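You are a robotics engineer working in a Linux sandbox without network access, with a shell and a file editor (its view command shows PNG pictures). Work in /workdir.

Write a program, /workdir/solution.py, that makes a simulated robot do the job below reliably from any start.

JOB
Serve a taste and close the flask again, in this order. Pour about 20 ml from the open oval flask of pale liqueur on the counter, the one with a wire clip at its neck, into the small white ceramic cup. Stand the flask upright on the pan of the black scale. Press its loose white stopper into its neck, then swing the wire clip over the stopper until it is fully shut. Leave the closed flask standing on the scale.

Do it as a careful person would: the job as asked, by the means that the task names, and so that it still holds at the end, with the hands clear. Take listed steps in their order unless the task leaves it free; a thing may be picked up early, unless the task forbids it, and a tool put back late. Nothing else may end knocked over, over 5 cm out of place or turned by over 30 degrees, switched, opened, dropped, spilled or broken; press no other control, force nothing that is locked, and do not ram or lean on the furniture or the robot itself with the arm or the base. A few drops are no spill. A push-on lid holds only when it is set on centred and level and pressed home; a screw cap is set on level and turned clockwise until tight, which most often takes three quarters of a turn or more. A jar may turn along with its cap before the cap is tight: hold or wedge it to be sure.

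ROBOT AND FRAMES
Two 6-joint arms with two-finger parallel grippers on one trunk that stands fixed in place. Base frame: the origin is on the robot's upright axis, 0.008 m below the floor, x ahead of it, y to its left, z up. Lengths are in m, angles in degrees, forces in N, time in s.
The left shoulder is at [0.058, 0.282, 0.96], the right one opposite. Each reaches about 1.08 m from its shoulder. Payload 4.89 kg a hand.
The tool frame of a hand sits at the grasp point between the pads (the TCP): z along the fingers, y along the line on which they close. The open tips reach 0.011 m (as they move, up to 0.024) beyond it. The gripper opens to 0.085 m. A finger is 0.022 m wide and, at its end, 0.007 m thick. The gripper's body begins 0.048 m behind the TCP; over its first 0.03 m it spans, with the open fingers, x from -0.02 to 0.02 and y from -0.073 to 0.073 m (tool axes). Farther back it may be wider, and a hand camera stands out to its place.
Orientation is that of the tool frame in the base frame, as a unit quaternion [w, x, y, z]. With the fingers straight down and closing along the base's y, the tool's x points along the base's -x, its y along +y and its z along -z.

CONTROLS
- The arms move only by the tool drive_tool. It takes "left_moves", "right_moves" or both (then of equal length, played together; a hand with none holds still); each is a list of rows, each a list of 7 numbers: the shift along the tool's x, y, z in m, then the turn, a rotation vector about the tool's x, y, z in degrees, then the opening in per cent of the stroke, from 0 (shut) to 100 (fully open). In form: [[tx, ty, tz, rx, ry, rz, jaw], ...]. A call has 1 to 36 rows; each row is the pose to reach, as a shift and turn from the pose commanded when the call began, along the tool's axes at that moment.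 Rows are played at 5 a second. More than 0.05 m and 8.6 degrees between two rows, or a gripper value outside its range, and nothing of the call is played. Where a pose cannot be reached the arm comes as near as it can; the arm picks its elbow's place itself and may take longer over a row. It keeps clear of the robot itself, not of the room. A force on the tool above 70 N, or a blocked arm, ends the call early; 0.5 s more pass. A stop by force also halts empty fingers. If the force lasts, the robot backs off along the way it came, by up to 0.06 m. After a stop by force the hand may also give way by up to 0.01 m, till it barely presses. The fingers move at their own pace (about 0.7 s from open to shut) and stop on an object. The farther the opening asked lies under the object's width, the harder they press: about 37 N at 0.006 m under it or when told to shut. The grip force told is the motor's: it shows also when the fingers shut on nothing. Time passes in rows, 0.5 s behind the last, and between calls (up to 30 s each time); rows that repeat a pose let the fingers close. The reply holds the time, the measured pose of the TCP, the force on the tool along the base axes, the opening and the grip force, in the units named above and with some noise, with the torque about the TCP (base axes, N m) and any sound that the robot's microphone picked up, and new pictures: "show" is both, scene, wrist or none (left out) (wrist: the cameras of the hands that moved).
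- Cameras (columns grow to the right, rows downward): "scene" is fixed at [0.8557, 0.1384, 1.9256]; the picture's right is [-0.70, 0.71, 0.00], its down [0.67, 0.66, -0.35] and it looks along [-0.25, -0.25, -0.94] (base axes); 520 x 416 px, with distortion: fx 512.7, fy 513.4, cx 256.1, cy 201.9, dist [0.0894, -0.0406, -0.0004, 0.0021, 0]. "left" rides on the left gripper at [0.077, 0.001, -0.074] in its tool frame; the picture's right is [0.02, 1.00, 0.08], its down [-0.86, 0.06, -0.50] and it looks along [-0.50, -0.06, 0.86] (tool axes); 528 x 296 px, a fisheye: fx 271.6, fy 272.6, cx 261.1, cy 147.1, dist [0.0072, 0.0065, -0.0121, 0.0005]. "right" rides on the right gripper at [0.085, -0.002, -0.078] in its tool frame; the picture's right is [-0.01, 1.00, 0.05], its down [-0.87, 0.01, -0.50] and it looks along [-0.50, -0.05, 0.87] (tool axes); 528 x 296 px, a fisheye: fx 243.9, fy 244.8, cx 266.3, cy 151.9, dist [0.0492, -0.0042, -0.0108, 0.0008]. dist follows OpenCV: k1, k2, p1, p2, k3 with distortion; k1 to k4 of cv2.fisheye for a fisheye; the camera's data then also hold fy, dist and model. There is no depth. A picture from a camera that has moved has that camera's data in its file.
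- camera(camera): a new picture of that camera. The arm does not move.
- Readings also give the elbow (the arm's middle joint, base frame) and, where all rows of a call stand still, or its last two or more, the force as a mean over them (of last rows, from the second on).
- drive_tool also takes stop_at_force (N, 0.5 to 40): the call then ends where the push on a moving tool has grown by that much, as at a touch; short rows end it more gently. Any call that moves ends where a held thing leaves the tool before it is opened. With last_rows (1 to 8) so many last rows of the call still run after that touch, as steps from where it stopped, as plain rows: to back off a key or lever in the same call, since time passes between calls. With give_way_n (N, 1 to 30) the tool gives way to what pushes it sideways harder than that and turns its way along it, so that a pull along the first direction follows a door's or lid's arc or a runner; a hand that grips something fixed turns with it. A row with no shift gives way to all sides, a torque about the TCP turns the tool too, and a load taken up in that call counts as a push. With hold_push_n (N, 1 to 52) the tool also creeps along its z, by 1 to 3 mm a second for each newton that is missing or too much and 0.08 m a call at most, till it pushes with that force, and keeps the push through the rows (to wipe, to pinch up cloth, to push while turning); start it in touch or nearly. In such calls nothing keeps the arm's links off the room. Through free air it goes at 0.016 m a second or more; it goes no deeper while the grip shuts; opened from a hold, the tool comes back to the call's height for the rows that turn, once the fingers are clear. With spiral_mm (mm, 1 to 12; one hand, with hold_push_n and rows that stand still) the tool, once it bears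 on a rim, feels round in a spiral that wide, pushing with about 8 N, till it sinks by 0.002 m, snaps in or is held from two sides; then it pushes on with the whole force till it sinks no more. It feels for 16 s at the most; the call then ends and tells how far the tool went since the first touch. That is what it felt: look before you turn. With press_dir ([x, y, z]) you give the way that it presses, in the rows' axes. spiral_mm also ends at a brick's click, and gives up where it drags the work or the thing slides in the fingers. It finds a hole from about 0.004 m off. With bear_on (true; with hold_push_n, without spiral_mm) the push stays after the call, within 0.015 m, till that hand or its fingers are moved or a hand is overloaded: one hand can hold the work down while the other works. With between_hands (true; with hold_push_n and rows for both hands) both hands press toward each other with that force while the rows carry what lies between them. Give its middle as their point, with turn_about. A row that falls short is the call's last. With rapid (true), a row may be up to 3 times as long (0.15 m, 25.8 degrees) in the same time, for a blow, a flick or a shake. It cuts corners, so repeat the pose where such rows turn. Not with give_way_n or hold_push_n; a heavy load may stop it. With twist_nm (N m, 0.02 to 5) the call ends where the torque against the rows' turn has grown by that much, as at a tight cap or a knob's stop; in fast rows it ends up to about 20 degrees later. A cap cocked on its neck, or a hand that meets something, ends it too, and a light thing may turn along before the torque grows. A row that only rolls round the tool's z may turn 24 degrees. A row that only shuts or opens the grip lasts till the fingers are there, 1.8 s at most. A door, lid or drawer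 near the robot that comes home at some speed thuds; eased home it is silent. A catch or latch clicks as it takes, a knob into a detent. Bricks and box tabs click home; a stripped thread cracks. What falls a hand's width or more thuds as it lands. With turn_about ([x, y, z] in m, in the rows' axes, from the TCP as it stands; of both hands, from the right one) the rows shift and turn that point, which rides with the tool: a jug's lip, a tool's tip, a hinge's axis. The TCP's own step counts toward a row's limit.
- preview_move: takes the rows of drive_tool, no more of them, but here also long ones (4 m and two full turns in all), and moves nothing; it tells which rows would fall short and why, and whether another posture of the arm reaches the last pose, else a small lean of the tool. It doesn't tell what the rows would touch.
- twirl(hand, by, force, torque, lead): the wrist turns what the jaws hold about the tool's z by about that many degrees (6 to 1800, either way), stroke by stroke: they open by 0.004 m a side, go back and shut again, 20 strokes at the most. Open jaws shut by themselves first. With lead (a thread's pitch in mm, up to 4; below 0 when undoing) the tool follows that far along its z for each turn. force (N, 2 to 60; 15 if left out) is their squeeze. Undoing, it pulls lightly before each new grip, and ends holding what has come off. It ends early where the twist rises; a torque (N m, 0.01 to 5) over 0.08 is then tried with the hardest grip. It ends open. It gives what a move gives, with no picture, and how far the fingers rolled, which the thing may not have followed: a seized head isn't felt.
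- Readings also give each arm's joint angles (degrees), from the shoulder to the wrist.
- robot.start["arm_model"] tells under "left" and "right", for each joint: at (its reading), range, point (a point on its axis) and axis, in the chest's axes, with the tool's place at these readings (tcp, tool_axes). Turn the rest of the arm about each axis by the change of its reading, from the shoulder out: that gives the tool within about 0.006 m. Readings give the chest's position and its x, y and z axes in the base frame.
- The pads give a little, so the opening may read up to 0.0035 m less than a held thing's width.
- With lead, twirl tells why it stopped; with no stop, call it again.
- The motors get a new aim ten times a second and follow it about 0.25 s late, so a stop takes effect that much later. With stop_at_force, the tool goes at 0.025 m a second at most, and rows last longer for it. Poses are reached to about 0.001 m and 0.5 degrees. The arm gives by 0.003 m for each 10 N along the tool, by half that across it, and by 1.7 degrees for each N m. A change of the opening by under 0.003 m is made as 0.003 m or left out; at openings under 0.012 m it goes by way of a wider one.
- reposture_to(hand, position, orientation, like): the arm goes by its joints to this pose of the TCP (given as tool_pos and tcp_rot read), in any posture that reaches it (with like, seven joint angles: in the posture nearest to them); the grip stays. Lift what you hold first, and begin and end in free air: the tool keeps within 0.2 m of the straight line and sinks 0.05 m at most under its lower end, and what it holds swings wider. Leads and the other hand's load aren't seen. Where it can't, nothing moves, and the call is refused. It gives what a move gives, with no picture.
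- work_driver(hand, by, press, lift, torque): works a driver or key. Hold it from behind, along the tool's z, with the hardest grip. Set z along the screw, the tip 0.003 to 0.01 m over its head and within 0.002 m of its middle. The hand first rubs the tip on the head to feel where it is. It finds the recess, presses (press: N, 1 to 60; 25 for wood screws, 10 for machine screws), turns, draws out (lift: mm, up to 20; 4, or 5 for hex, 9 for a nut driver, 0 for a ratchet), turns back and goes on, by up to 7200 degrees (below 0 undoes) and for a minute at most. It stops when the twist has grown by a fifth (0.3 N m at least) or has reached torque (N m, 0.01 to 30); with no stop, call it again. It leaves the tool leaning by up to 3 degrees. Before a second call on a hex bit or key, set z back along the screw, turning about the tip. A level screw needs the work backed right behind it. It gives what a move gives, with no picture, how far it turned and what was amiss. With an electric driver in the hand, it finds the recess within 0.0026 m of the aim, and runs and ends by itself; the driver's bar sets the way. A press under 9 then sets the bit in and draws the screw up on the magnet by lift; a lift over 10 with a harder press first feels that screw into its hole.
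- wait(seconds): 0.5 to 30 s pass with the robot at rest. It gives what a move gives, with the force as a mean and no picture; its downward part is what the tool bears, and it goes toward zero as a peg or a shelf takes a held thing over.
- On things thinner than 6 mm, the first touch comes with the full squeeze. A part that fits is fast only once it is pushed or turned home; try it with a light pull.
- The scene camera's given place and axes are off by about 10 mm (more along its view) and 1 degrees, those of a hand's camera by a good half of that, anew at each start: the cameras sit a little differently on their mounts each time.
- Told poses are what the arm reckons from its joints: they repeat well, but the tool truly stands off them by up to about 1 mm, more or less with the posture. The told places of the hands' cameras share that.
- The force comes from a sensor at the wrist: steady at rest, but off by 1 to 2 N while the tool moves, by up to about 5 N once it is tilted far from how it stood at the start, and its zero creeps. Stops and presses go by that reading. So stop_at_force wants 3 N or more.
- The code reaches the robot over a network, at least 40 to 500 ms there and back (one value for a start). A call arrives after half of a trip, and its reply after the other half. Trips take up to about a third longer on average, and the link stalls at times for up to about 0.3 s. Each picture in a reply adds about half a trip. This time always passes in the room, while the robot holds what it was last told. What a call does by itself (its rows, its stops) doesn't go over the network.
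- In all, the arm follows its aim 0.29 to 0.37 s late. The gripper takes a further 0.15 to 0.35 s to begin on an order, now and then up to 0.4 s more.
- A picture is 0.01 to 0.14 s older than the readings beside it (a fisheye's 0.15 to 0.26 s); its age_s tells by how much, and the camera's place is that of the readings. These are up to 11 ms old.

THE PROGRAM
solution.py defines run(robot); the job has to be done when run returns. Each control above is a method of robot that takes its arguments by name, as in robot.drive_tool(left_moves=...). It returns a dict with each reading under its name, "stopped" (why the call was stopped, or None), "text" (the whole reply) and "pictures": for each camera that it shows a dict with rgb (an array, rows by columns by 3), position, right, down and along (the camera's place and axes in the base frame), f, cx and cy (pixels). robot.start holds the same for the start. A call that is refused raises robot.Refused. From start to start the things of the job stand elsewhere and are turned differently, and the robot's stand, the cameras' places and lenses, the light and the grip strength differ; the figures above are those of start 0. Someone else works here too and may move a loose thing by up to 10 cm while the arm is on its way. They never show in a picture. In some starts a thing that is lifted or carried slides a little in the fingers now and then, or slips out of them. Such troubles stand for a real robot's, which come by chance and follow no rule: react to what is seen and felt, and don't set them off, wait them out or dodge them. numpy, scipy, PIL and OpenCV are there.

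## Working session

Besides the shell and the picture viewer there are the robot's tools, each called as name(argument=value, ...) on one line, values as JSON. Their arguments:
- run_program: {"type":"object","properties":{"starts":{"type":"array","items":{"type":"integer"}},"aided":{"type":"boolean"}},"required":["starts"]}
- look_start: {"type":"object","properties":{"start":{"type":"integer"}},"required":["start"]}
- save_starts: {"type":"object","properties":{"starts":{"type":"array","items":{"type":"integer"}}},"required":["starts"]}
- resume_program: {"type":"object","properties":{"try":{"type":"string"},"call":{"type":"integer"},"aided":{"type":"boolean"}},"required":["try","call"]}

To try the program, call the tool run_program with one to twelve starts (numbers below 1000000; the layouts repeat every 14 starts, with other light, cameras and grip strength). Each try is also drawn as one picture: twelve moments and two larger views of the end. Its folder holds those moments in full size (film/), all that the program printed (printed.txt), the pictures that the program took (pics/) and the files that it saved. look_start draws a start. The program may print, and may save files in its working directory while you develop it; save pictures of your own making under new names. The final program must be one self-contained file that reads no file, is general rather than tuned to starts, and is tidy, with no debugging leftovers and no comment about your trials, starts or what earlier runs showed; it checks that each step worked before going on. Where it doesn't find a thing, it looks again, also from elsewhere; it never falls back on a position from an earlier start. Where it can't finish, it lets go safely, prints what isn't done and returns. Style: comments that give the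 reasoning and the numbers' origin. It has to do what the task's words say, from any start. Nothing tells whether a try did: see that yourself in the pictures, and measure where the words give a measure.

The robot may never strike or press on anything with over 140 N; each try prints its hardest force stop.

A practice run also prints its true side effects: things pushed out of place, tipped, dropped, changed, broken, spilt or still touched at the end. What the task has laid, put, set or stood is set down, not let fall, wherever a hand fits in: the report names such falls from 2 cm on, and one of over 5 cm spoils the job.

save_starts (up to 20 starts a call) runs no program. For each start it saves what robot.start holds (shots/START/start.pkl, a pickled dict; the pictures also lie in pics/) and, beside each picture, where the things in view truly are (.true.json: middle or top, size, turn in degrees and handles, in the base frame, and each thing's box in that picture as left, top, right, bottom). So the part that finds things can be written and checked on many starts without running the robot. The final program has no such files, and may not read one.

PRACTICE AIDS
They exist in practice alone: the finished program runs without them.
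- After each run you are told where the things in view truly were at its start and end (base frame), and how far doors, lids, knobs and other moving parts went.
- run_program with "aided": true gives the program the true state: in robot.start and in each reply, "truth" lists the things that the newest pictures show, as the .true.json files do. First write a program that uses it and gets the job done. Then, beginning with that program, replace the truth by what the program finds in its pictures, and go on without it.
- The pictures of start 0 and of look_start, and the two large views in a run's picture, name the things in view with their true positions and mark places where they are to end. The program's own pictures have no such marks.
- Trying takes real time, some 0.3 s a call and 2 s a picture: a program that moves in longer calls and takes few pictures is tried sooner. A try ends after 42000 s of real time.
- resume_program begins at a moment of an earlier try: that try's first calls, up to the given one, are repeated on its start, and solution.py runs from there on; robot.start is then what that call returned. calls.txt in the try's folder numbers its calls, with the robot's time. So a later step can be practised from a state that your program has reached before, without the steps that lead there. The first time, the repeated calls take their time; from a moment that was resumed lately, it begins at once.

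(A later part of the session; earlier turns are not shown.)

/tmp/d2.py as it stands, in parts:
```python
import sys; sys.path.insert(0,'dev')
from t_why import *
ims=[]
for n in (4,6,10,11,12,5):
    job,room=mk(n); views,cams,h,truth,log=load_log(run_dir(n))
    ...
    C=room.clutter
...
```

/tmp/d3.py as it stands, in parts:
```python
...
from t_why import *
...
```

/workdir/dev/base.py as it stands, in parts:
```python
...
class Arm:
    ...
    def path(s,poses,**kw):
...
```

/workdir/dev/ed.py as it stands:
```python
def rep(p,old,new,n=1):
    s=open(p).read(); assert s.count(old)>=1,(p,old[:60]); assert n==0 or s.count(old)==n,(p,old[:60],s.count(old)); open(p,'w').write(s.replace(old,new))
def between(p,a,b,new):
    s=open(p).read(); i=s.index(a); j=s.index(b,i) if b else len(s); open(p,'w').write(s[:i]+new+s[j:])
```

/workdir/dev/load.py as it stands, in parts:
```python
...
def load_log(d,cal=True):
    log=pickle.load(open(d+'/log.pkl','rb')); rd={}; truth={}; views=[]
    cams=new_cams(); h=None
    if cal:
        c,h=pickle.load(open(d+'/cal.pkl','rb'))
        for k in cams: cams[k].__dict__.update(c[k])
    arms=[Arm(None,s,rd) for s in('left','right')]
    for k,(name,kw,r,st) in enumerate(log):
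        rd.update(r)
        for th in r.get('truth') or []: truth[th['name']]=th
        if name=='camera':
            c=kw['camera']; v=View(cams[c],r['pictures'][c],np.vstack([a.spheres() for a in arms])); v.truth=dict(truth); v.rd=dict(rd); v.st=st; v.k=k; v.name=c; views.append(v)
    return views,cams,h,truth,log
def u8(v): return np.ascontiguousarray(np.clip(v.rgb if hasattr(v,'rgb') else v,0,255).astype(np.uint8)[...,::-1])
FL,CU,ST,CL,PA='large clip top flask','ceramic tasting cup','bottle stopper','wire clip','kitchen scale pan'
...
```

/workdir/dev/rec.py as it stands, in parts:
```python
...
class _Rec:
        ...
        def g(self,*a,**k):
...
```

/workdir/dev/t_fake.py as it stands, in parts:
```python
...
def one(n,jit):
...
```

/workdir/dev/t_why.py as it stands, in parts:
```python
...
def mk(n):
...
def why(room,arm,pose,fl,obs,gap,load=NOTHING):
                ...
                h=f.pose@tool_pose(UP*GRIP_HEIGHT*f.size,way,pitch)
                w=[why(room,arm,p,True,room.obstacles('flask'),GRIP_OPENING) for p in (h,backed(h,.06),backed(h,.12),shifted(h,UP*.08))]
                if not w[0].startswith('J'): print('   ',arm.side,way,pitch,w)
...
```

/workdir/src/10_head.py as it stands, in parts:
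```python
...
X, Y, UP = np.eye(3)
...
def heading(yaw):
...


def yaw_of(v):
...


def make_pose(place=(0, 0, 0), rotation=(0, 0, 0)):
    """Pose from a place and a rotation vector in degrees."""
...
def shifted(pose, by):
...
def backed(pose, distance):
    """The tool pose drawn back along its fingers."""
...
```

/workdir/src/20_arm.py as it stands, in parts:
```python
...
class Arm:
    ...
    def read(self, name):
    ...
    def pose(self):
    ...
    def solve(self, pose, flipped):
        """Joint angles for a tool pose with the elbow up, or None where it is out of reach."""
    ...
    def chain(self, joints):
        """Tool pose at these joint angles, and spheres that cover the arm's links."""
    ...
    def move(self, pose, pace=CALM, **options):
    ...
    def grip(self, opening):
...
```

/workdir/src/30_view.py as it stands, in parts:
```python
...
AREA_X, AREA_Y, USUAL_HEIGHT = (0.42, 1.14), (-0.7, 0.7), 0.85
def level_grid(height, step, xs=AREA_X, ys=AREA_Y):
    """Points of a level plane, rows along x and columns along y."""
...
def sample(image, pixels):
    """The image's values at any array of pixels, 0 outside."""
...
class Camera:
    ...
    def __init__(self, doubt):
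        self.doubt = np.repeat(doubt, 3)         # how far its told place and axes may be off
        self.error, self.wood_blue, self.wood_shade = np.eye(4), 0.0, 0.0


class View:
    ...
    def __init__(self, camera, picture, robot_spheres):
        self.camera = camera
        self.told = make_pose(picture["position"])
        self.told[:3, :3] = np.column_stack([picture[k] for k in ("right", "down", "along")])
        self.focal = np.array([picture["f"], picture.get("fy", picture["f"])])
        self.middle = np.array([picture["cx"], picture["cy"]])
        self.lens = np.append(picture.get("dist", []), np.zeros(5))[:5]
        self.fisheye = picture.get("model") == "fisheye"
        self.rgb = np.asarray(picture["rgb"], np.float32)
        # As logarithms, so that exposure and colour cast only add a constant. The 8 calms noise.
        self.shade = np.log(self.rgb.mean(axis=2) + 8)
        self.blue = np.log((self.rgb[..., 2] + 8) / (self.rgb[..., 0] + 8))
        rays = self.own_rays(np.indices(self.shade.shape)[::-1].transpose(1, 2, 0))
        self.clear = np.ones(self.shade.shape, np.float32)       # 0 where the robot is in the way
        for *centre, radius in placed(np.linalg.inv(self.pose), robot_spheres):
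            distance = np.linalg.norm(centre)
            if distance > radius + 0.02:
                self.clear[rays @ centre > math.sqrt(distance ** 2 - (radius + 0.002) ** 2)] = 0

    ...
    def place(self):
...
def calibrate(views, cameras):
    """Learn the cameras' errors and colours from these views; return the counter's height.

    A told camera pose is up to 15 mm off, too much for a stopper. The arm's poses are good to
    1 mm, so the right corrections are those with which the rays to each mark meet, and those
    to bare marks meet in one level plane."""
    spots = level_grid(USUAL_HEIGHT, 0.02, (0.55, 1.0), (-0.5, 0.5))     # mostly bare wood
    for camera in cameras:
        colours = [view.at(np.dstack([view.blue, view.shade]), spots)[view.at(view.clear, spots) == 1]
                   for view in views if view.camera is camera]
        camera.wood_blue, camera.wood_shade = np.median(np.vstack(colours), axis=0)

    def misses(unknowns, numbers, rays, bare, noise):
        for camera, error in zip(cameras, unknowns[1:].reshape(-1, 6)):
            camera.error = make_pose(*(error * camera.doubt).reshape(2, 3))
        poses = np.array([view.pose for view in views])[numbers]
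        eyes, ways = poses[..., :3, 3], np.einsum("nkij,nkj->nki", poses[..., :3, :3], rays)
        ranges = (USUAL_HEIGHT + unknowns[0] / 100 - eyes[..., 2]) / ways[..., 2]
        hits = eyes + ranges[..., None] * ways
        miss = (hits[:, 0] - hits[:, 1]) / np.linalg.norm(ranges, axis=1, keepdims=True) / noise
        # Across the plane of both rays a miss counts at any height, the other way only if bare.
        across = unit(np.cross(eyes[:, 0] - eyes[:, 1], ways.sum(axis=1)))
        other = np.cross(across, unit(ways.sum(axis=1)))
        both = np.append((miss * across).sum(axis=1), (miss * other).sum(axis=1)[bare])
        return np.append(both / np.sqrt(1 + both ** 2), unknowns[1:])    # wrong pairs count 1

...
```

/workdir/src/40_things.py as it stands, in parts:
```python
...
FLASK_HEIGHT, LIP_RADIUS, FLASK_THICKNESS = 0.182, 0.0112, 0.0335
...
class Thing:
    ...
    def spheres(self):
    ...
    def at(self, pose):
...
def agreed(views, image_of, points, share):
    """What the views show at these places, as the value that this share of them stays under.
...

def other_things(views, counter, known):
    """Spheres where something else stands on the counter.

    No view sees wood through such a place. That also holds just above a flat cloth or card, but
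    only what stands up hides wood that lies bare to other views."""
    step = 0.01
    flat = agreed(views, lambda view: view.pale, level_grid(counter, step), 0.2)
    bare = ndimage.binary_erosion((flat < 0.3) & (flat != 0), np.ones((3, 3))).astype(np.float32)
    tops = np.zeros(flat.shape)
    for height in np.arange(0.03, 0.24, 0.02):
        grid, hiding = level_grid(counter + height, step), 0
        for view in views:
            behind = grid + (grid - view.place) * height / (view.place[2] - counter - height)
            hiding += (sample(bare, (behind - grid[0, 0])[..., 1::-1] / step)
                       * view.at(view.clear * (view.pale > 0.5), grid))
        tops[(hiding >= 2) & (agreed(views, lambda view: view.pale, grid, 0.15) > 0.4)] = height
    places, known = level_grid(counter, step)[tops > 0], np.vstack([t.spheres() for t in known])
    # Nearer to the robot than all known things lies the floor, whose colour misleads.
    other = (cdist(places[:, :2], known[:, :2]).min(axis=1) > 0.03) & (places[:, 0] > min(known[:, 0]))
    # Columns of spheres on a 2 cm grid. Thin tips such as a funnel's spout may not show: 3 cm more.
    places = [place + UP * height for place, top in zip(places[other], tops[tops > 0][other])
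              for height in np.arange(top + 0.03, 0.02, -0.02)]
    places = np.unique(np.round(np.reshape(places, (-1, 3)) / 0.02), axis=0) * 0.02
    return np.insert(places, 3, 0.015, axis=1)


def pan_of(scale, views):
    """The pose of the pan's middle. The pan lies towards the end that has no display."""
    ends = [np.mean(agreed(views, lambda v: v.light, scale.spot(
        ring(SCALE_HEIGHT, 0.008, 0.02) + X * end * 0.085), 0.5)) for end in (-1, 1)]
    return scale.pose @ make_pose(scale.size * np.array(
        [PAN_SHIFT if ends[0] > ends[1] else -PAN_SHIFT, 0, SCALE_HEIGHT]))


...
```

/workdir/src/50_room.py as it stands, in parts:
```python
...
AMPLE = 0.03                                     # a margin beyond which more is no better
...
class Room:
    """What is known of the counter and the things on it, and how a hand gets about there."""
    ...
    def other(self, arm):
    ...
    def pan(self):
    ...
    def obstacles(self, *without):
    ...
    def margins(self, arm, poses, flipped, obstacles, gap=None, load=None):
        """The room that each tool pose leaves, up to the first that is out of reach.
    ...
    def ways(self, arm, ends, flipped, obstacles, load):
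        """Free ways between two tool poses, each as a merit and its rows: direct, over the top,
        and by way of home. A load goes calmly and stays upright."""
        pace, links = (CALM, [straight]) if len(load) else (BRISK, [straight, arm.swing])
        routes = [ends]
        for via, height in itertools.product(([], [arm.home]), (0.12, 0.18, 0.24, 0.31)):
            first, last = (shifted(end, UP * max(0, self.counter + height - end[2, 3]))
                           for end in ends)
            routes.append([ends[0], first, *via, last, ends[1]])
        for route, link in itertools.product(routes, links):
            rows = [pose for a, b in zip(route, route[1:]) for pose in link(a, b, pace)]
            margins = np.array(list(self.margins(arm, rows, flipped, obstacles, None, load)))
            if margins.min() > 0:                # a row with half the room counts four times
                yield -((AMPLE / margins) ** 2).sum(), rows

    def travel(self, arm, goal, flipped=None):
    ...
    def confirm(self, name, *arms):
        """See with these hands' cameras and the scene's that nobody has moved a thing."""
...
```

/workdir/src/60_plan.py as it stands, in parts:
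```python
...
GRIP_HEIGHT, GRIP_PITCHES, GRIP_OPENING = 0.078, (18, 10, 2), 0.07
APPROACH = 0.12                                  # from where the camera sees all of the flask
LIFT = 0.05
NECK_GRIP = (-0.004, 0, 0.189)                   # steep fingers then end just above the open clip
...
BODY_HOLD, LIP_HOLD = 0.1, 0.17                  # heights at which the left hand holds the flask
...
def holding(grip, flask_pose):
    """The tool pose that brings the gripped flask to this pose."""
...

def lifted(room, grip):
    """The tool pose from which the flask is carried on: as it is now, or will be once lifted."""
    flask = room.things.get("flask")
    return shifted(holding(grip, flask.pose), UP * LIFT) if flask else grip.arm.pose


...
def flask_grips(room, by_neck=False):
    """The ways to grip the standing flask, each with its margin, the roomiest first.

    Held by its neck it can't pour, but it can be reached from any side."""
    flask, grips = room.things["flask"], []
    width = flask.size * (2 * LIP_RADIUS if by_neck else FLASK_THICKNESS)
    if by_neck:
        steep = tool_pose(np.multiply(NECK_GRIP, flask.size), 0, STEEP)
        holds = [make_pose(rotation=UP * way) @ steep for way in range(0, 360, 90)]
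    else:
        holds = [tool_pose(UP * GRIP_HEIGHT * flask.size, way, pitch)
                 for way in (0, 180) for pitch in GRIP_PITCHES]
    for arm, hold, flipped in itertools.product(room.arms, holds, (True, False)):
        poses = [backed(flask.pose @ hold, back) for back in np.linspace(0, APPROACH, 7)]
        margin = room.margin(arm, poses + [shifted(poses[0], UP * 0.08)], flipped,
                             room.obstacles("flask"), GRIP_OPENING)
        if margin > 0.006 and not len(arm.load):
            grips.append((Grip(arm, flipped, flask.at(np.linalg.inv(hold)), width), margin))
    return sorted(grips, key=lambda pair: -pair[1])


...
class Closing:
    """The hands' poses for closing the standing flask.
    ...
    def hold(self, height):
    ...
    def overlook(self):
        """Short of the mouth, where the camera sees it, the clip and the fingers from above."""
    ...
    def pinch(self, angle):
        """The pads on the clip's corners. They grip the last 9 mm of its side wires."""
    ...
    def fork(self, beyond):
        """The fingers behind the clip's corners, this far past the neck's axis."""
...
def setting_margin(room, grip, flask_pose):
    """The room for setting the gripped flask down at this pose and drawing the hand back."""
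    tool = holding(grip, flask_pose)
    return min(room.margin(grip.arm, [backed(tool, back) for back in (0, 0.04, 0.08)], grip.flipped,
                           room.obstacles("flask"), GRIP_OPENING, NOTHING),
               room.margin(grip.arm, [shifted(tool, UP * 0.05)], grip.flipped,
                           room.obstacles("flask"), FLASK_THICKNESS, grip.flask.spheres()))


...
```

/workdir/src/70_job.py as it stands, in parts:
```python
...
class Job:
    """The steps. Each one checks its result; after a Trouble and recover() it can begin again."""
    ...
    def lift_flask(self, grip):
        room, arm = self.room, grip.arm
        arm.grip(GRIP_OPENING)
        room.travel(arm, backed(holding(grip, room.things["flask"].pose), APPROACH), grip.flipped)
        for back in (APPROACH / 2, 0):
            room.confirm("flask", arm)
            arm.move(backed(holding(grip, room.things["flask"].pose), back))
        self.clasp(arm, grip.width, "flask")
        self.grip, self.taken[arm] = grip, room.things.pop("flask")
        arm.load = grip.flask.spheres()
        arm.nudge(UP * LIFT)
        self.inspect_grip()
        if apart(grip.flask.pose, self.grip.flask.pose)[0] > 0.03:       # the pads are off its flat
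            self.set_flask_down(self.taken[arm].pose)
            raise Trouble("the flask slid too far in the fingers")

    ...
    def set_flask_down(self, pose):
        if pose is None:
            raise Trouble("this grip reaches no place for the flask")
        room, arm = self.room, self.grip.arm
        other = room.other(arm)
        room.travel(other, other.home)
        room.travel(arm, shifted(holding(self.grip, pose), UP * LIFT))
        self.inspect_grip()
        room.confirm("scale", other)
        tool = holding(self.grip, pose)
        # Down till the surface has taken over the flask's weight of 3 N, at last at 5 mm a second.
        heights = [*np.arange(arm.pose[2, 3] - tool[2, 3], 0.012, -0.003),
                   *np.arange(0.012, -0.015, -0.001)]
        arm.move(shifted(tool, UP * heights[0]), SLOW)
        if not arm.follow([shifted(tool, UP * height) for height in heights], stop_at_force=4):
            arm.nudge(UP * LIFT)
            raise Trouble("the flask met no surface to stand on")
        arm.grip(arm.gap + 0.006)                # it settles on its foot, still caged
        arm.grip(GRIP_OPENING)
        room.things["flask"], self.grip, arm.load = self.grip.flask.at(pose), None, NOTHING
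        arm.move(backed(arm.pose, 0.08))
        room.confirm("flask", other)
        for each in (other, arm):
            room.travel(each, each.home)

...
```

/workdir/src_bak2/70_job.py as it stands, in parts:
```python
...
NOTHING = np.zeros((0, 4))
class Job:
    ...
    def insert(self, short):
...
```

View /workdir/pics/m.png

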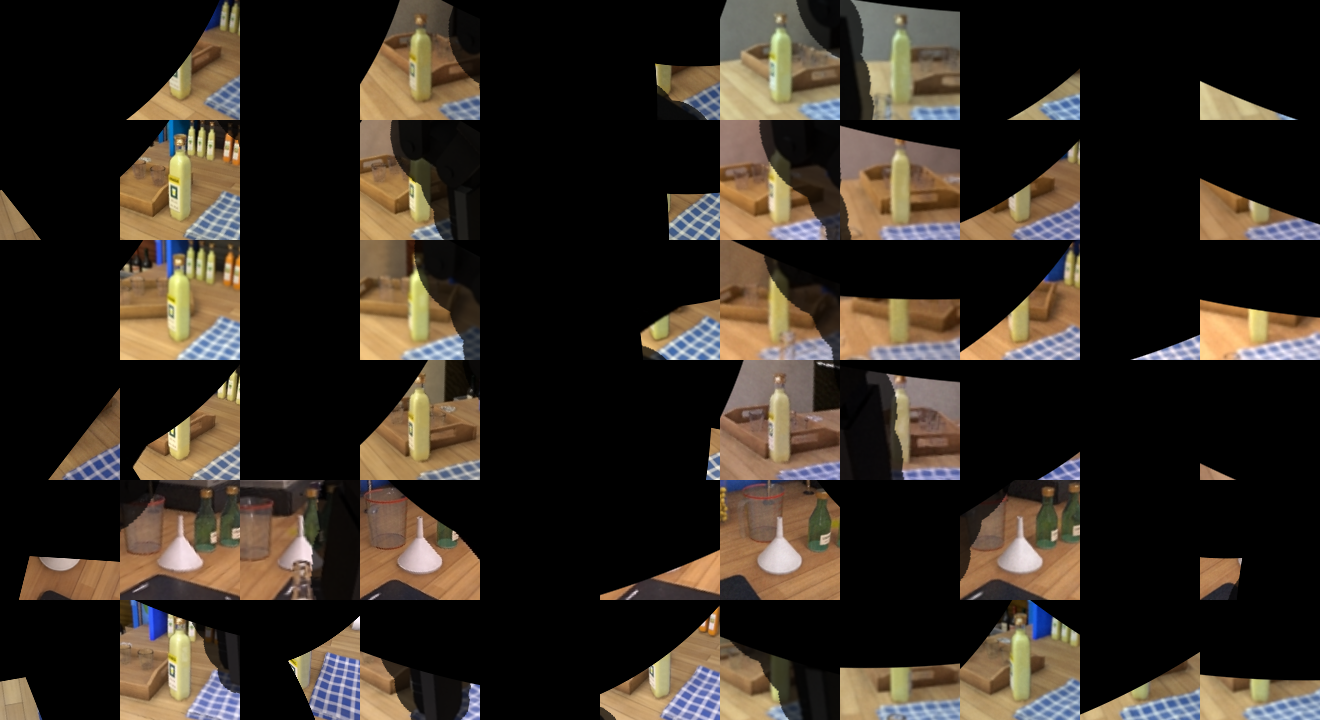

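```bash
cd /workdir && python - <<'EOF'
import sys; sys.path.insert(0,'dev')
from ed import *
between('src/40_things.py','def other_things','    places, known = level_grid','''def other_things(views, counter, known):
    """Spheres where something else stands on the counter.

    No view sees wood through such a place. That also holds just above a flat cloth or card, so
    two views have to see it against something other than those."""
    def no_wood(points):                         # white, yellow and black are 0.15 to 0.3 greener
        return agreed(views, lambda view: view.green - view.camera.wood_green, points, 0.15) > 0.08

    step = 0.01
    solid = flat = ndimage.binary_dilation(no_wood(level_grid(counter, step)), np.ones((3, 3)))
    tops = np.zeros(flat.shape)
    for height in np.arange(0.02, 0.25, 0.02):
        grid, unexplained = level_grid(counter + height, step), 0
        solid = ndimage.binary_dilation(solid) & no_wood(grid)
        for view in views:
            behind = grid + (grid - view.place) * height / (view.place[2] - counter - height)
            on_flat = sample(np.float32(flat), (behind - grid[0, 0])[..., 1::-1] / step)
            unexplained += (1 - on_flat) * view.at(view.clear, grid)
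        tops[solid & (unexplained >= 2)] = height
''')
V='src/30_view.py'
rep(V,'''        self.error, self.wood_blue, self.wood_shade = np.eye(4), 0.0, 0.0
''','''        self.error = np.eye(4)
        self.wood_blue = self.wood_green = self.wood_shade = 0.0
''')
rep(V,'''        self.blue = np.log((self.rgb[..., 2] + 8) / (self.rgb[..., 0] + 8))
''','''        self.green, self.blue = (np.log((self.rgb[..., k] + 8) / (self.rgb[..., 0] + 8))
                                 for k in (1, 2))
''')
between(V,'''        colours = [view.at(''','''    def misses''','''        colours = np.vstack([view.at(np.dstack([view.blue, view.green, view.shade]),
                                     spots[view.at(view.clear, spots) == 1])
                             for view in views if view.camera is camera])
        camera.wood_blue, camera.wood_green, camera.wood_shade = np.median(colours, axis=0)

''')
rep('dev/load.py','''    return views,cams,h,truth,log
''','''    sp=level_grid(USUAL_HEIGHT,0.02,(0.55,1.0),(-0.5,0.5))
    for c in cams.values():
        vs=[v for v in views[:11] if v.camera is c]
        if vs and not c.wood_green: c.wood_green=np.median(np.concatenate([v.at(v.green,sp)[v.at(v.clear,sp)==1] for v in vs]))
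    return views,cams,h,truth,log
''')
EOF
rm /tmp/rooms.pkl; export OMP_NUM_THREADS=1; python /tmp/d3.py && sed -i 's/(4,6,10,11,12,5)/(0,2,10,11,12,6)/' /tmp/d2.py && python /tmp/d2.py
```

```text
0 648 false 158 ng bottle(0.85,0.61) 26/22 | box lid(1.18,0.28) 16/5 | ber stamp(1.11,0.12) 16/8 | funnel(0.92,-0.33) 16/12 | ll bottle(0.95,-0.58) 18/16 | uring jug(1.10,-0.38) 18/14
1 693 false 370 ng bottle(0.90,0.54) 24/22 | funnel(0.99,-0.40) 16/12 | ll bottle(0.92,-0.54) 18/16
2 734 false 211 ng bottle(0.97,0.38) 20/22 | box lid(1.14,0.02) 22/5 | ber stamp(1.06,-0.09) 20/8 | funnel(0.87,-0.58) 24/12
3 517 false 328 ng bottle(1.02,0.44) 22/22 | funnel(0.96,-0.47) 18/12 | uring jug(1.10,-0.44) 16/14
4 833 false 354 ng bottle(0.94,0.51) 18/22 | box lid(1.12,0.18) 18/5 | gift box(1.12,0.18) 18/10 | funnel(0.92,-0.44) 16/12 | uring jug(1.09,-0.39) 0/14
5 698 false 155 ng bottle(0.91,0.56) 18/22 | box lid(1.16,0.26) 18/5 | funnel(1.00,-0.40) 16/12 | ll bottle(0.95,-0.52) 18/16 | uring jug(1.13,-0.28) 0/14
6 878 false 330 box lid(1.09,0.31) 19/5 | gift box(1.09,0.31) 19/10 | ber stamp(1.09,0.18) 17/8 | funnel(0.90,-0.29) 17/12 | ll bottle(0.96,-0.54) 19/16 | uring jug(1.09,-0.24) 0/14
7 666 false 151 ng bottle(0.97,0.56) 16/22 | box lid(1.15,0.26) 16/5 | gift box(1.15,0.26) 16/10 | funnel(0.97,-0.44) 18/12 | ll bottle(0.95,-0.55) 18/16
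8 656 false 194 box lid(1.14,0.37) 16/5 | funnel(0.95,-0.27) 16/12 | ll bottle(0.94,-0.43) 18/16 | uring jug(1.15,-0.27) 0/14
9 569 false 196 ng bottle(0.95,0.45) 24/22 | funnel(0.88,-0.45) 18/12 | ll bottle(0.87,-0.59) 18/16
10 730 false 214 box lid(1.18,0.29) 19/5 | ng bottle(0.97,0.61) 23/22 | funnel(0.93,-0.34) 19/12 | ll bottle(0.96,-0.57) 17/16 | uring jug(1.12,-0.29) 0/14
11 1002 false 184 box lid(1.11,0.32) 18/5 | gift box(1.11,0.32) 18/10 | ng bottle(0.81,0.65) 26/22 | funnel(0.91,-0.34) 18/12 | ll bottle(0.91,-0.47) 18/16 | uring jug(1.10,-0.34) 0/14
12 861 false 80 ng bottle(0.90,0.48) 23/22 | box lid(1.04,0.13) 19/5 | gift box(1.04,0.13) 19/10 | funnel(0.83,-0.49) 21/12 | uring jug(1.00,-0.48) 7/14 | ll bottle(0.83,-0.61) 21/16
13 750 false 286 box lid(1.10,0.33) 18/5 | gift box(1.10,0.33) 18/10 | funnel(0.99,-0.29) 16/12 | ll bottle(1.01,-0.54) 16/16
```

View /workdir/pics/m.png

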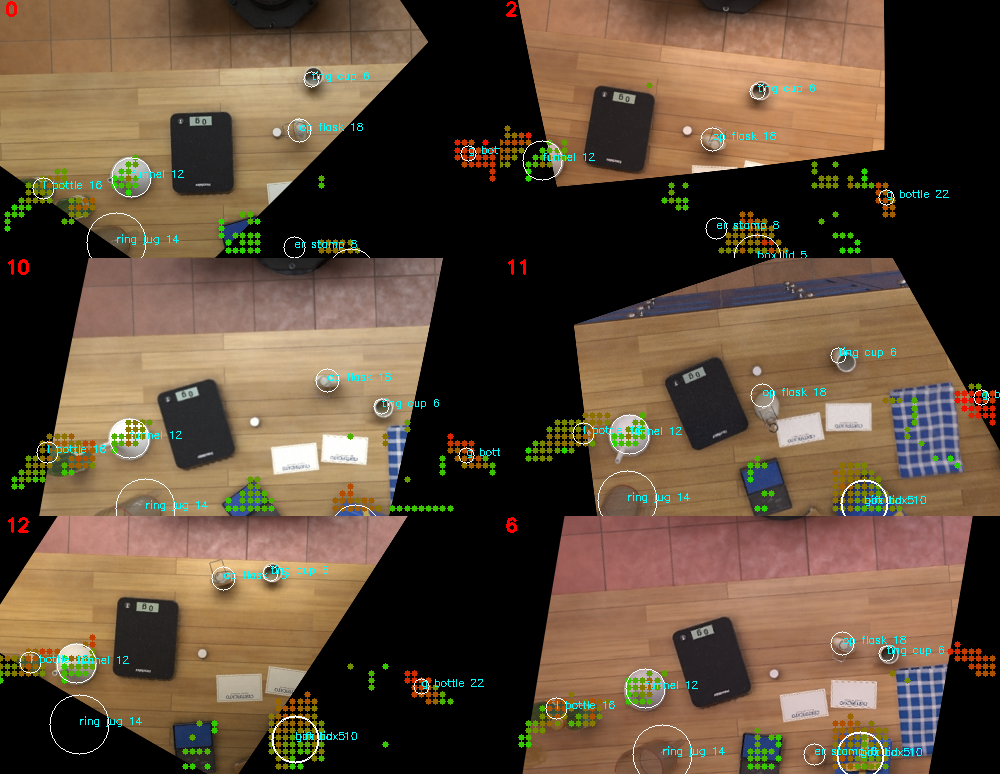

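```bash
cd /workdir && python - <<'EOF'
import sys; sys.path.insert(0,'dev')
from ed import *
between('src/40_things.py','    places, known = level_grid','def pan_of','''    # Nearer to the robot than all known things lies the floor, whose colour misleads.
    known = np.vstack([thing.spheres() for thing in known])[:, :2]
    columns = [(place, top) for place, top in zip(level_grid(counter, step).reshape(-1, 3), tops.flat)
               if top > 0.03 and place[0] > min(known[:, 0]) and cdist([place[:2]], known).min() > 0.03]
    # Thin tips such as a bottle's neck may not show, hence 3 cm more. One sphere in 2 cm is enough.
    places = [place + UP * height for place, top in columns
              for height in np.arange(top + 0.03, 0.02, -0.02)]
    places = np.unique(np.round(np.reshape(places, (-1, 3)) / 0.02), axis=0) * 0.02
    return np.insert(places, 3, 0.015, axis=1)


''')
rep('src/50_room.py','''            if margins.min() > 0:                # a row with half the room counts four times
                yield -((AMPLE / margins) ** 2).sum(), rows
''','''            # It may begin a little too near something. A row with half the room counts four times.
            if margins.min() > np.clip(margins[0] - 0.001, -0.015, 0):
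                yield -((AMPLE / margins.clip(0.001)) ** 2).sum(), rows
''')
EOF
rm /tmp/rooms.pkl; export OMP_NUM_THREADS=1; python - <<'EOF'
import re
s=open('/workdir/dev/t_why.py').read()
s=s.replace("""                w=[why(room,arm,p,True,""","""                fl=arm.solve(h,True) is not None and arm.chain(arm.solve(h,True))[1][-3,2]>arm.chain(arm.solve(h,True))[1][-1,2]
                w=[why(room,arm,p,fl,""")
open('/workdir/dev/t_why.py','w').write(s)
EOF
python dev/t_why.py 4 6 10 11 12
```

```text
4 {'flask': (array([ 0.86, -0.08]), 95), 'cup': (array([0.73, 0.16]), 0), 'stopper': (array([ 0.74, -0.03]), 0), 'scale': (array([ 0.81, -0.22]), 165)}
    left 180 18 ['o-36', 'o7', 'j22', 'j31']
    left 180 10 ['o-46', 'f-13', 'c1', 'o-14']
    left 180 2 ['f-92', 'f-88', 'J-2', 'c-30']
    right 0 18 ['c20', 'c4', 'c-7', 'j22']
    right 0 10 ['c-5', 'c-36', 'c-43', 'j9']
6 {'flask': (array([0.78, 0.26]), 67), 'cup': (array([0.8 , 0.38]), 0), 'stopper': (array([0.86, 0.07]), 0), 'scale': (array([ 0.83, -0.1 ]), 17)}
    left 180 18 ['c-42', 'c-40', 'J-90', 'c13']
    left 180 10 ['c-44', 'J-2', 'J-90', 'c-6']
    left 180 2 ['c-54', 'J-90', 'J-90', 'J-1']
    right 0 18 ['o-17', 'f3', 'f23', 'j19']
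    right 0 10 ['j15', 'j36', 'j50', 'j5']
    right 0 2 ['j27', 'f32', 'f34', 'j22']
   grip right True 0.022 stand True pour None
   grip left False 0.016 stand True pour None
10 {'flask': (array([0.76, 0.22]), 85), 'cup': (array([0.83, 0.37]), 0), 'stopper': (array([0.88, 0.02]), 0), 'scale': (array([ 0.88, -0.15]), 16)}
    left 0 18 ['j30', 'j28', 'j5', 'j30']
    left 0 10 ['j22', 'j15', 'J-90', 'j22']
    left 0 2 ['j16', 'J-90', 'J-90', 'j8']
    left 180 18 ['o21', 'o25', 'j47', 'j34']
    left 180 10 ['o6', 'o6', 'o28', 'j26']
    left 180 2 ['o-9', 'o-10', 'o5', 'j22']
    right 0 18 ['f-2', 'f22', 'j35', 'j43']
    right 0 10 ['f-50', 'f-37', 'f-21', 'j30']
    right 0 2 ['j19', 'o23', 'j18', 'j13']
   grip left False 0.021 stand False pour Pour(yaw=290, lean=25)
   grip right True 0.013 stand True pour None
11 {'flask': (array([0.8 , 0.04]), -66), 'cup': (array([0.69, 0.25]), 0), 'stopper': (array([0.73, 0.02]), 0), 'scale': (array([ 0.82, -0.12]), 23)}
    left 0 18 ['o34', 'o34', 'j34', 'j36']
    left 0 10 ['o6', 'o7', 'o6', 'j41']
    left 0 2 ['o-24', 'o-25', 'o-25', 'j38']
    right 180 18 ['j14', 'J-4', 'J-90', 'j0']
   grip left True 0.030 stand True pour Pour(yaw=40, lean=25)
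12 {'flask': (array([ 0.6 , -0.07]), -73), 'cup': (array([0.58, 0.06]), 0), 'stopper': (array([ 0.8 , -0.13]), 0), 'scale': (array([ 0.76, -0.29]), 176)}
    left 0 18 ['o1', 'o17', 'j38', 'j57']
    left 0 10 ['o-12', 'o-3', 'o26', 'j50']
    left 0 2 ['o-28', 'o-23', 'o10', 'j47']
    right 0 18 ['o1', 'o17', 'j31', 'j38']
    right 0 10 ['o-12', 'o-3', 'j22', 'j31']
    right 0 2 ['o-28', 'o-23', 'j8', 'j28']
    right 180 18 ['j34', 'c38', 'c-3', 'j34']
    right 180 10 ['j25', 'c28', 'c-8', 'j25']
    right 180 2 ['o12', 'o12', 'c-10', 'j21']
```

```bash
cd /workdir && python - <<'EOF'
import sys; sys.path.insert(0,'dev')
from ed import *
between('dev/t_why.py',"                fl=arm.solve","    for g,m in","""                for fl in (True,False):
                    w=[why(room,arm,p,fl,room.obstacles('flask'),GRIP_OPENING) for p in (h,backed(h,.06),backed(h,.12),shifted(h,UP*.08))]
                    if not w[0].startswith('J') and float(w[0][1:])>-8: print('   ',arm.side,way,pitch,fl,w)
""")
EOF
export OMP_NUM_THREADS=1; python dev/t_why.py 4 6 12
```

```text
4 {'flask': (array([ 0.86, -0.08]), 95), 'cup': (array([0.73, 0.16]), 0), 'stopper': (array([ 0.74, -0.03]), 0), 'scale': (array([ 0.81, -0.22]), 165)}
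    right 0 18 False ['c20', 'c4', 'c-7', 'j22']
    right 0 10 False ['c-5', 'c-36', 'c-43', 'j9']
6 {'flask': (array([0.78, 0.26]), 67), 'cup': (array([0.8 , 0.38]), 0), 'stopper': (array([0.86, 0.07]), 0), 'scale': (array([ 0.83, -0.1 ]), 17)}
    left 0 18 False ['j17', 'j16', 'j18', 'j17']
    left 0 10 False ['j1', 'j0', 'j4', 'j1']
    right 0 10 True ['j15', 'j36', 'j50', 'j5']
    right 0 2 True ['j27', 'f32', 'f34', 'j22']
   grip right True 0.022 stand True pour None
   grip left False 0.016 stand True pour None
12 {'flask': (array([ 0.6 , -0.07]), -73), 'cup': (array([0.58, 0.06]), 0), 'stopper': (array([ 0.8 , -0.13]), 0), 'scale': (array([ 0.76, -0.29]), 176)}
    left 0 18 True ['o1', 'o17', 'j38', 'j57']
    right 0 18 False ['o1', 'o17', 'j31', 'j38']
    right 180 18 False ['j34', 'c38', 'c-3', 'j34']
    right 180 10 False ['j25', 'c28', 'c-8', 'j25']
    right 180 2 False ['o12', 'o12', 'c-10', 'j21']
```

```bash
cd /workdir && python - <<'EOF'
import sys; sys.path.insert(0,'dev')
from ed import *
P='src/60_plan.py'; J='src/70_job.py'
rep(P,'''APPROACH = 0.12                                  # from where the camera sees all of the flask
''','')
rep(P,'''def lifted(room, grip):''','''def approach(tool, share):
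    """A pose on the slanting way to a grip. From its far end (1) the camera sees all the flask."""
    return shifted(backed(tool, 0.11 * share), UP * 0.045 * share)


def lifted(room, grip):''')
rep(P,'''        poses = [backed(flask.pose @ hold, back) for back in np.linspace(0, APPROACH, 7)]
        margin = room.margin(arm, poses + [shifted(poses[0], UP * 0.08)], flipped,''','''        poses = [approach(flask.pose @ hold, share) for share in np.linspace(0, 1, 7)]
        margin = room.margin(arm, poses + [shifted(poses[0], UP * LIFT)], flipped,''')
rep(P,'''    return min(room.margin(grip.arm, [backed(tool, back) for back in (0, 0.04, 0.08)], grip.flipped,
                           room.obstacles("flask"), GRIP_OPENING, NOTHING),
               room.margin(grip.arm, [shifted(tool, UP * 0.05)], grip.flipped,
                           room.obstacles("flask"), FLASK_THICKNESS, grip.flask.spheres()))
''','''    arm, obstacles = grip.arm, room.obstacles("flask")
    way_out = [approach(tool, share) for share in (0, 0.35, 0.7)]
    return min(room.margin(arm, way_out, grip.flipped, obstacles, GRIP_OPENING, NOTHING),
               room.margin(arm, [shifted(tool, UP * LIFT)], grip.flipped, obstacles, grip.width,
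                           grip.flask.spheres()))
''')
rep(J,'''backed(holding(grip, room.things["flask"].pose), APPROACH), grip.flipped)
        for back in (APPROACH / 2, 0):
            room.confirm("flask", arm)
            arm.move(backed(holding(grip, room.things["flask"].pose), back))''','''approach(holding(grip, room.things["flask"].pose), 1), grip.flipped)
        for share in (0.55, 0):
            room.confirm("flask", arm)
            arm.move(approach(holding(grip, room.things["flask"].pose), share))''')
rep(J,'''        arm.move(backed(arm.pose, 0.08))
        room.confirm("flask", other)''','''        arm.move(approach(arm.pose, 0.7))
        room.confirm("flask", other)''')
EOF
export OMP_NUM_THREADS=1; (timeout 550 python dev/t_fake.py 0 7 > /tmp/a.txt 2>&1 & timeout 550 python dev/t_fake.py 7 14 > /tmp/b.txt 2>&1; wait); cat /tmp/a.txt /tmp/b.txt | grep -v "The cup"
```

```text
0  ok rf rows 861 jump 24 t 7
1  ok lf rows 771 jump 21 t 7
2  FAIL the flask can't be gripped as needed ['stand', 'take_flask']  rows 2000 jump 18 t 15
3  ok lf rows 795 jump 11 t 13
4  FAIL the flask can't be gripped as needed ['stand', 'take_flask']  rows 2328 jump 15 t 59
5  FAIL the right hand finds no free way ['plug', '__enter__', 'flask_held', 'face_flask', 'travel']  rows 764 jump 9 t 10
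6  ok rf lf rows 1064 jump 25 t 26
7  FAIL the right hand finds no free way ['plug', '__enter__', 'flask_held', 'face_flask', 'travel']  rows 860 jump 25 t 16
8  ok lf rows 796 jump 20 t 16
9  FAIL the right hand finds no free way ['plug', '__enter__', 'flask_held', 'face_flask', 'travel']  rows 645 jump 13 t 5
10  FAIL the flask can't be gripped as needed ['stand', 'take_flask']  rows 1193 jump 16 t 29
11  ok lf rows 1025 jump 10 t 13
12  FAIL the right hand finds no free way ['plug', '__enter__', 'flask_held', 'face_flask', 'travel']  rows 960 jump 24 t 16
13  ok lf rows 779 jump 12 t 13
```

```bash
cd /workdir && cat > /tmp/d5.py <<'EOF'
import sys; sys.path.insert(0,'dev')
from t_why import *
for n in map(int,sys.argv[1:]):
    job,room=mk(n); middle=room.pan[:3,3]; outward=yaw_of(middle-room.left.shoulder); print(n,middle,outward)
    for off,turn,way in itertools.product((0,.02,.04),(-20,0,20),(0,)):
        f=room.things['flask'].at(make_pose(middle-heading(outward)*off,UP*(outward+turn+way))); c=Closing(room,f); ob=room.obstacles('flask','stopper')
        print('  ',off,turn,[why(room,room.left,backed(c.hold(h),b),True,ob,.06) for h in(BODY_HOLD,LIP_HOLD) for b in(0,.08)],[why(room,room.right,p,False,ob,.04) for p in(c.pinch(85),c.fork(-.02),c.fork(.03),shifted(c.fork(0),UP*.04),c.overlook())])
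EOF
export OMP_NUM_THREADS=1; python /tmp/d5.py 2 4 5 9 10
```

```text
2 [ 0.7949 -0.3666  0.8763] -46.94818230909286
   0 -20 ['J-90', 'c17', 'J-90', 'j22'] ['j57', 'j57', 'j52', 'j55', 'j57']
   0 0 ['J-90', 'c-13', 'J-90', 'j34'] ['j79', 'j71', 'j65', 'j64', 'j70']
   0 20 ['J-90', 'c-22', 'J-90', 'j22'] ['j68', 'j62', 'j58', 'j55', 'j59']
   0.02 -20 ['J-90', 'c13', 'J-90', 'j30'] ['j55', 'j55', 'j50', 'j53', 'j55']
   0.02 0 ['c-18', 'c-12', 'J-0', 'j40'] ['j81', 'j74', 'j67', 'j67', 'j73']
   0.02 20 ['J-90', 'c-8', 'J-90', 'j30'] ['j71', 'j65', 'j61', 'j58', 'j62']
   0.04 -20 ['c3', 'o16', 'J-0', 'j37'] ['j53', 'j52', 'j47', 'j50', 'j52']
   0.04 0 ['c-19', 'c-9', 'j16', 'j46'] ['j84', 'j76', 'j70', 'j69', 'j75']
   0.04 20 ['c-43', 'c10', 'J-0', 'j37'] ['j74', 'j68', 'j64', 'j61', 'j65']
4 [ 0.8237 -0.2279  0.8682] -40.310386027968086
   0 -20 ['j30', 'j52', 'j24', 'j48'] ['j46', 'j47', 'j43', 'j45', 'j46']
   0 0 ['j37', 'o59', 'j32', 'j56'] ['j72', 'j64', 'j55', 'j56', 'j63']
   0 20 ['j30', 'j52', 'j24', 'j48'] ['j61', 'j54', 'j49', 'j46', 'j52']
   0.02 -20 ['j37', 'j57', 'j32', 'j54'] ['j44', 'j44', 'j41', 'j43', 'j44']
   0.02 0 ['j44', 'j64', 'j39', 'j61'] ['j74', 'j66', 'j58', 'j59', 'j66']
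   0.02 20 ['j37', 'j57', 'j32', 'j54'] ['j64', 'j57', 'j52', 'j50', 'j55']
   0.04 -20 ['j43', 'j62', 'j39', 'j58'] ['j42', 'j42', 'j38', 'j41', 'j42']
   0.04 0 ['o47', 'f66', 'j45', 'j65'] ['j77', 'j69', 'j61', 'j61', 'j68']
   0.04 20 ['j43', 'j62', 'j39', 'j58'] ['j67', 'j60', 'j55', 'j53', 'j58']
5 [ 0.8843 -0.1594  0.8747] -35.10084972528839
   0 -20 ['j27', 'j50', 'j21', 'j46'] ['j47', 'j48', 'j38', 'j41', 'j47']
   0 0 ['j35', 'j58', 'j29', 'j54'] ['j54', 'j44', 'j33', 'j34', 'j44']
   0 20 ['j27', 'j50', 'j21', 'j46'] ['j40', 'j30', 'j22', 'j19', 'j28']
   0.02 -20 ['j35', 'j55', 'j29', 'j51'] ['j45', 'j46', 'j42', 'j44', 'j45']
   0.02 0 ['j41', 'j63', 'j37', 'j59'] ['j57', 'j48', 'j37', 'j38', 'j47']
   0.02 20 ['j35', 'j55', 'j29', 'j51'] ['j44', 'j35', 'j28', 'j25', 'j33']
   0.04 -20 ['j41', 'j60', 'j37', 'j56'] ['j43', 'j44', 'j40', 'j42', 'j43']
   0.04 0 ['j47', 'f66', 'j43', 'j64'] ['j60', 'j51', 'j41', 'j42', 'j51']
   0.04 20 ['j41', 'j60', 'j37', 'j56'] ['j48', 'j40', 'j33', 'j30', 'j37']
9 [ 0.8515 -0.2643  0.8771] -40.846062632834794
   0 -20 ['j3', 'j39', 'J-90', 'j34'] ['j51', 'j51', 'j47', 'j50', 'j51']
   0 0 ['j18', 'j48', 'j9', 'j43'] ['j66', 'j58', 'j49', 'j49', 'j57']
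   0 20 ['j3', 'j39', 'J-90', 'j34'] ['j54', 'j47', 'j41', 'j39', 'j44']
   0.02 -20 ['j18', 'j45', 'j9', 'j40'] ['j49', 'j49', 'j45', 'j48', 'j49']
   0.02 0 ['j27', 'j53', 'j21', 'j49'] ['j69', 'j61', 'j53', 'j53', 'j60']
   0.02 20 ['j18', 'j45', 'j9', 'j40'] ['j58', 'j50', 'j45', 'j43', 'j48']
   0.04 -20 ['j27', 'j51', 'j21', 'j46'] ['j47', 'j47', 'j43', 'j46', 'j47']
   0.04 0 ['j35', 'j58', 'j30', 'j54'] ['j72', 'j64', 'j56', 'j56', 'j63']
   0.04 20 ['j27', 'j51', 'j21', 'j46'] ['j61', 'j54', 'j49', 'j46', 'j51']
10 [ 0.8978 -0.1415  0.8585] -33.831034213743365
   0 -20 ['j27', 'j51', 'j22', 'j47'] ['j47', 'j48', 'j35', 'j38', 'j47']
   0 0 ['j35', 'j58', 'j31', 'j55'] ['j51', 'j41', 'j29', 'j30', 'j41']
   0 20 ['j27', 'j51', 'j22', 'j47'] ['j36', 'j26', 'j17', 'j14', 'j23']
   0.02 -20 ['j35', 'j56', 'j30', 'j52'] ['j46', 'j46', 'j39', 'j42', 'j45']
   0.02 0 ['j42', 'j63', 'j38', 'j60'] ['j54', 'j45', 'j34', 'j35', 'j45']
   0.02 20 ['j35', 'j56', 'j30', 'j52'] ['j41', 'j31', 'j23', 'j21', 'j29']
   0.04 -20 ['j42', 'j61', 'j38', 'j57'] ['j44', 'j44', 'j41', 'j43', 'j43']
   0.04 0 ['j48', 'f65', 'j44', 'j64'] ['j57', 'j48', 'j38', 'j39', 'j48']
   0.04 20 ['j42', 'j61', 'j38', 'j57'] ['j45', 'j36', 'j29', 'j27', 'j34']
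```

```bash
cd /workdir && python - <<'EOF'
import sys; sys.path.insert(0,'dev')
from ed import *
rep('src/40_things.py','''    # Nearer to the robot than all known things lies the floor, whose colour misleads.
''','''    tops *= ndimage.binary_opening(tops > 0.03, np.ones((2, 2)))         # specks are chance
    # Nearer to the robot than all known things lies the floor, whose colour misleads.
''')
rep('src/40_things.py','if top > 0.03 and place[0]','if top and place[0]')
EOF
rm /tmp/rooms.pkl; cat > /tmp/d6.py <<'EOF'
import sys; sys.path.insert(0,'dev')
from t_why import *
t0=Room.travel
def tr(s,arm,goal,flipped=None):
    try: return t0(s,arm,goal,flipped)
    except Trouble:
        for nm,p in(('start',arm.pose),('goal',goal)):
            print('  ',nm,p[:3,3],arm.solve(p,arm.flipped).round(),{k:why(s,arm,p,arm.flipped,o,None,arm.load) for k,o in [*[(k,t.spheres()) for k,t in s.things.items()],('other',s.other(arm).spheres())]})
        raise
Room.travel=tr
l0=Job.lift_flask
def lf(s,g):
    f=s.room.things['flask']; print('   lift',f.pose[:3,3].round(2),round(yaw_of(f.pose[:,0])),g.arm.side,g.flipped,'yaw %.0f'%yaw_of(holding(g,f.pose)[:,2]),'pitch %.0f'%-np.degrees(np.arcsin(holding(g,f.pose)[2,2]))); l0(s,g)
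Job.lift_flask=lf
for n in map(int,sys.argv[2:]): one(n,float(sys.argv[1]))
EOF
export OMP_NUM_THREADS=1; python /tmp/d6.py 0 2 5 9 10 4
```

```text
   lift [ 0.81 -0.1   0.86] -110 right True yaw 70 pitch 18
The cup holds about 20 ml.
   start [ 0.6513 -0.109   1.2391] [ 16.  24.  77. 140.  31. 101.] {'cup': 'j46', 'stopper': 'j46', 'scale': 'j46', 'flask': 'j46', 'other': 'o-18'}
   goal [0.48 0.32 1.2 ] [-35. -41. 139. 144.  38. 143.] {'cup': 'j51', 'stopper': 'j51', 'scale': 'j51', 'flask': 'j51', 'other': 'j51'}
2  FAIL the left hand finds no free way ['stand', 'set_flask_down', 'tr', 'travel']  rows 561 jump 10 t 6
   lift [0.75 0.11 0.86] 113 left True yaw -67 pitch 18
The cup holds about 20 ml.
   start [0.8589 0.0107 0.9402] [  23.   51.   57.  136.  101. -160.] {'cup': 'j30', 'scale': 'j30', 'flask': 'j30', 'other': 'j30'}
   goal [ 0.8368 -0.1748  1.1247] [  1.  32.  61. 112.  66. 130.] {'cup': 'j49', 'scale': 'j49', 'flask': 'o37', 'other': 'j49'}
5  FAIL the right hand finds no free way ['plug', '__enter__', 'flask_held', 'face_flask', 'tr', 'travel']  rows 764 jump 9 t 11
   lift [ 0.78 -0.03  0.86] -138 right True yaw 42 pitch 10
The cup holds about 20 ml.
   start [ 0.8606 -0.127   0.9426] [  16.   45.   68.  138.  107. -148.] {'cup': 'j54', 'scale': 'o50', 'flask': 'o52', 'other': 'j54'}
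   goal [ 0.8178 -0.288   1.1259] [ -8.  25.  70. 113.  65. 127.] {'cup': 'j58', 'scale': 'j58', 'flask': 'o37', 'other': 'j58'}
9  FAIL the right hand finds no free way ['plug', '__enter__', 'flask_held', 'face_flask', 'tr', 'travel']  rows 645 jump 13 t 5
   lift [0.76 0.22 0.84] 85 left False yaw -95 pitch 18
The cup holds about 20 ml.
   lift [0.83 0.1  0.84] 90 right False yaw 90 pitch 18
   lift [0.83 0.1  0.84] 90 right False yaw 90 pitch 18
   lift [0.83 0.1  0.84] 90 right False yaw 90 pitch 18
10  FAIL the flask can't be gripped as needed ['stand', 'take_flask']  rows 1193 jump 16 t 29
   lift [ 0.86 -0.08  0.85] 95 right False yaw 95 pitch 18
   lift [0.81 0.   0.85] 90 left False yaw -90 pitch 18
The cup holds about 20 ml.
   lift [0.81 0.   0.85] 90 left False yaw -90 pitch 18
   lift [0.81 0.   0.85] 90 left False yaw -90 pitch 18
   lift [0.81 0.   0.85] 90 left False yaw -90 pitch 18
4  FAIL the flask can't be gripped as needed ['stand', 'take_flask']  rows 2328 jump 15 t 48
```

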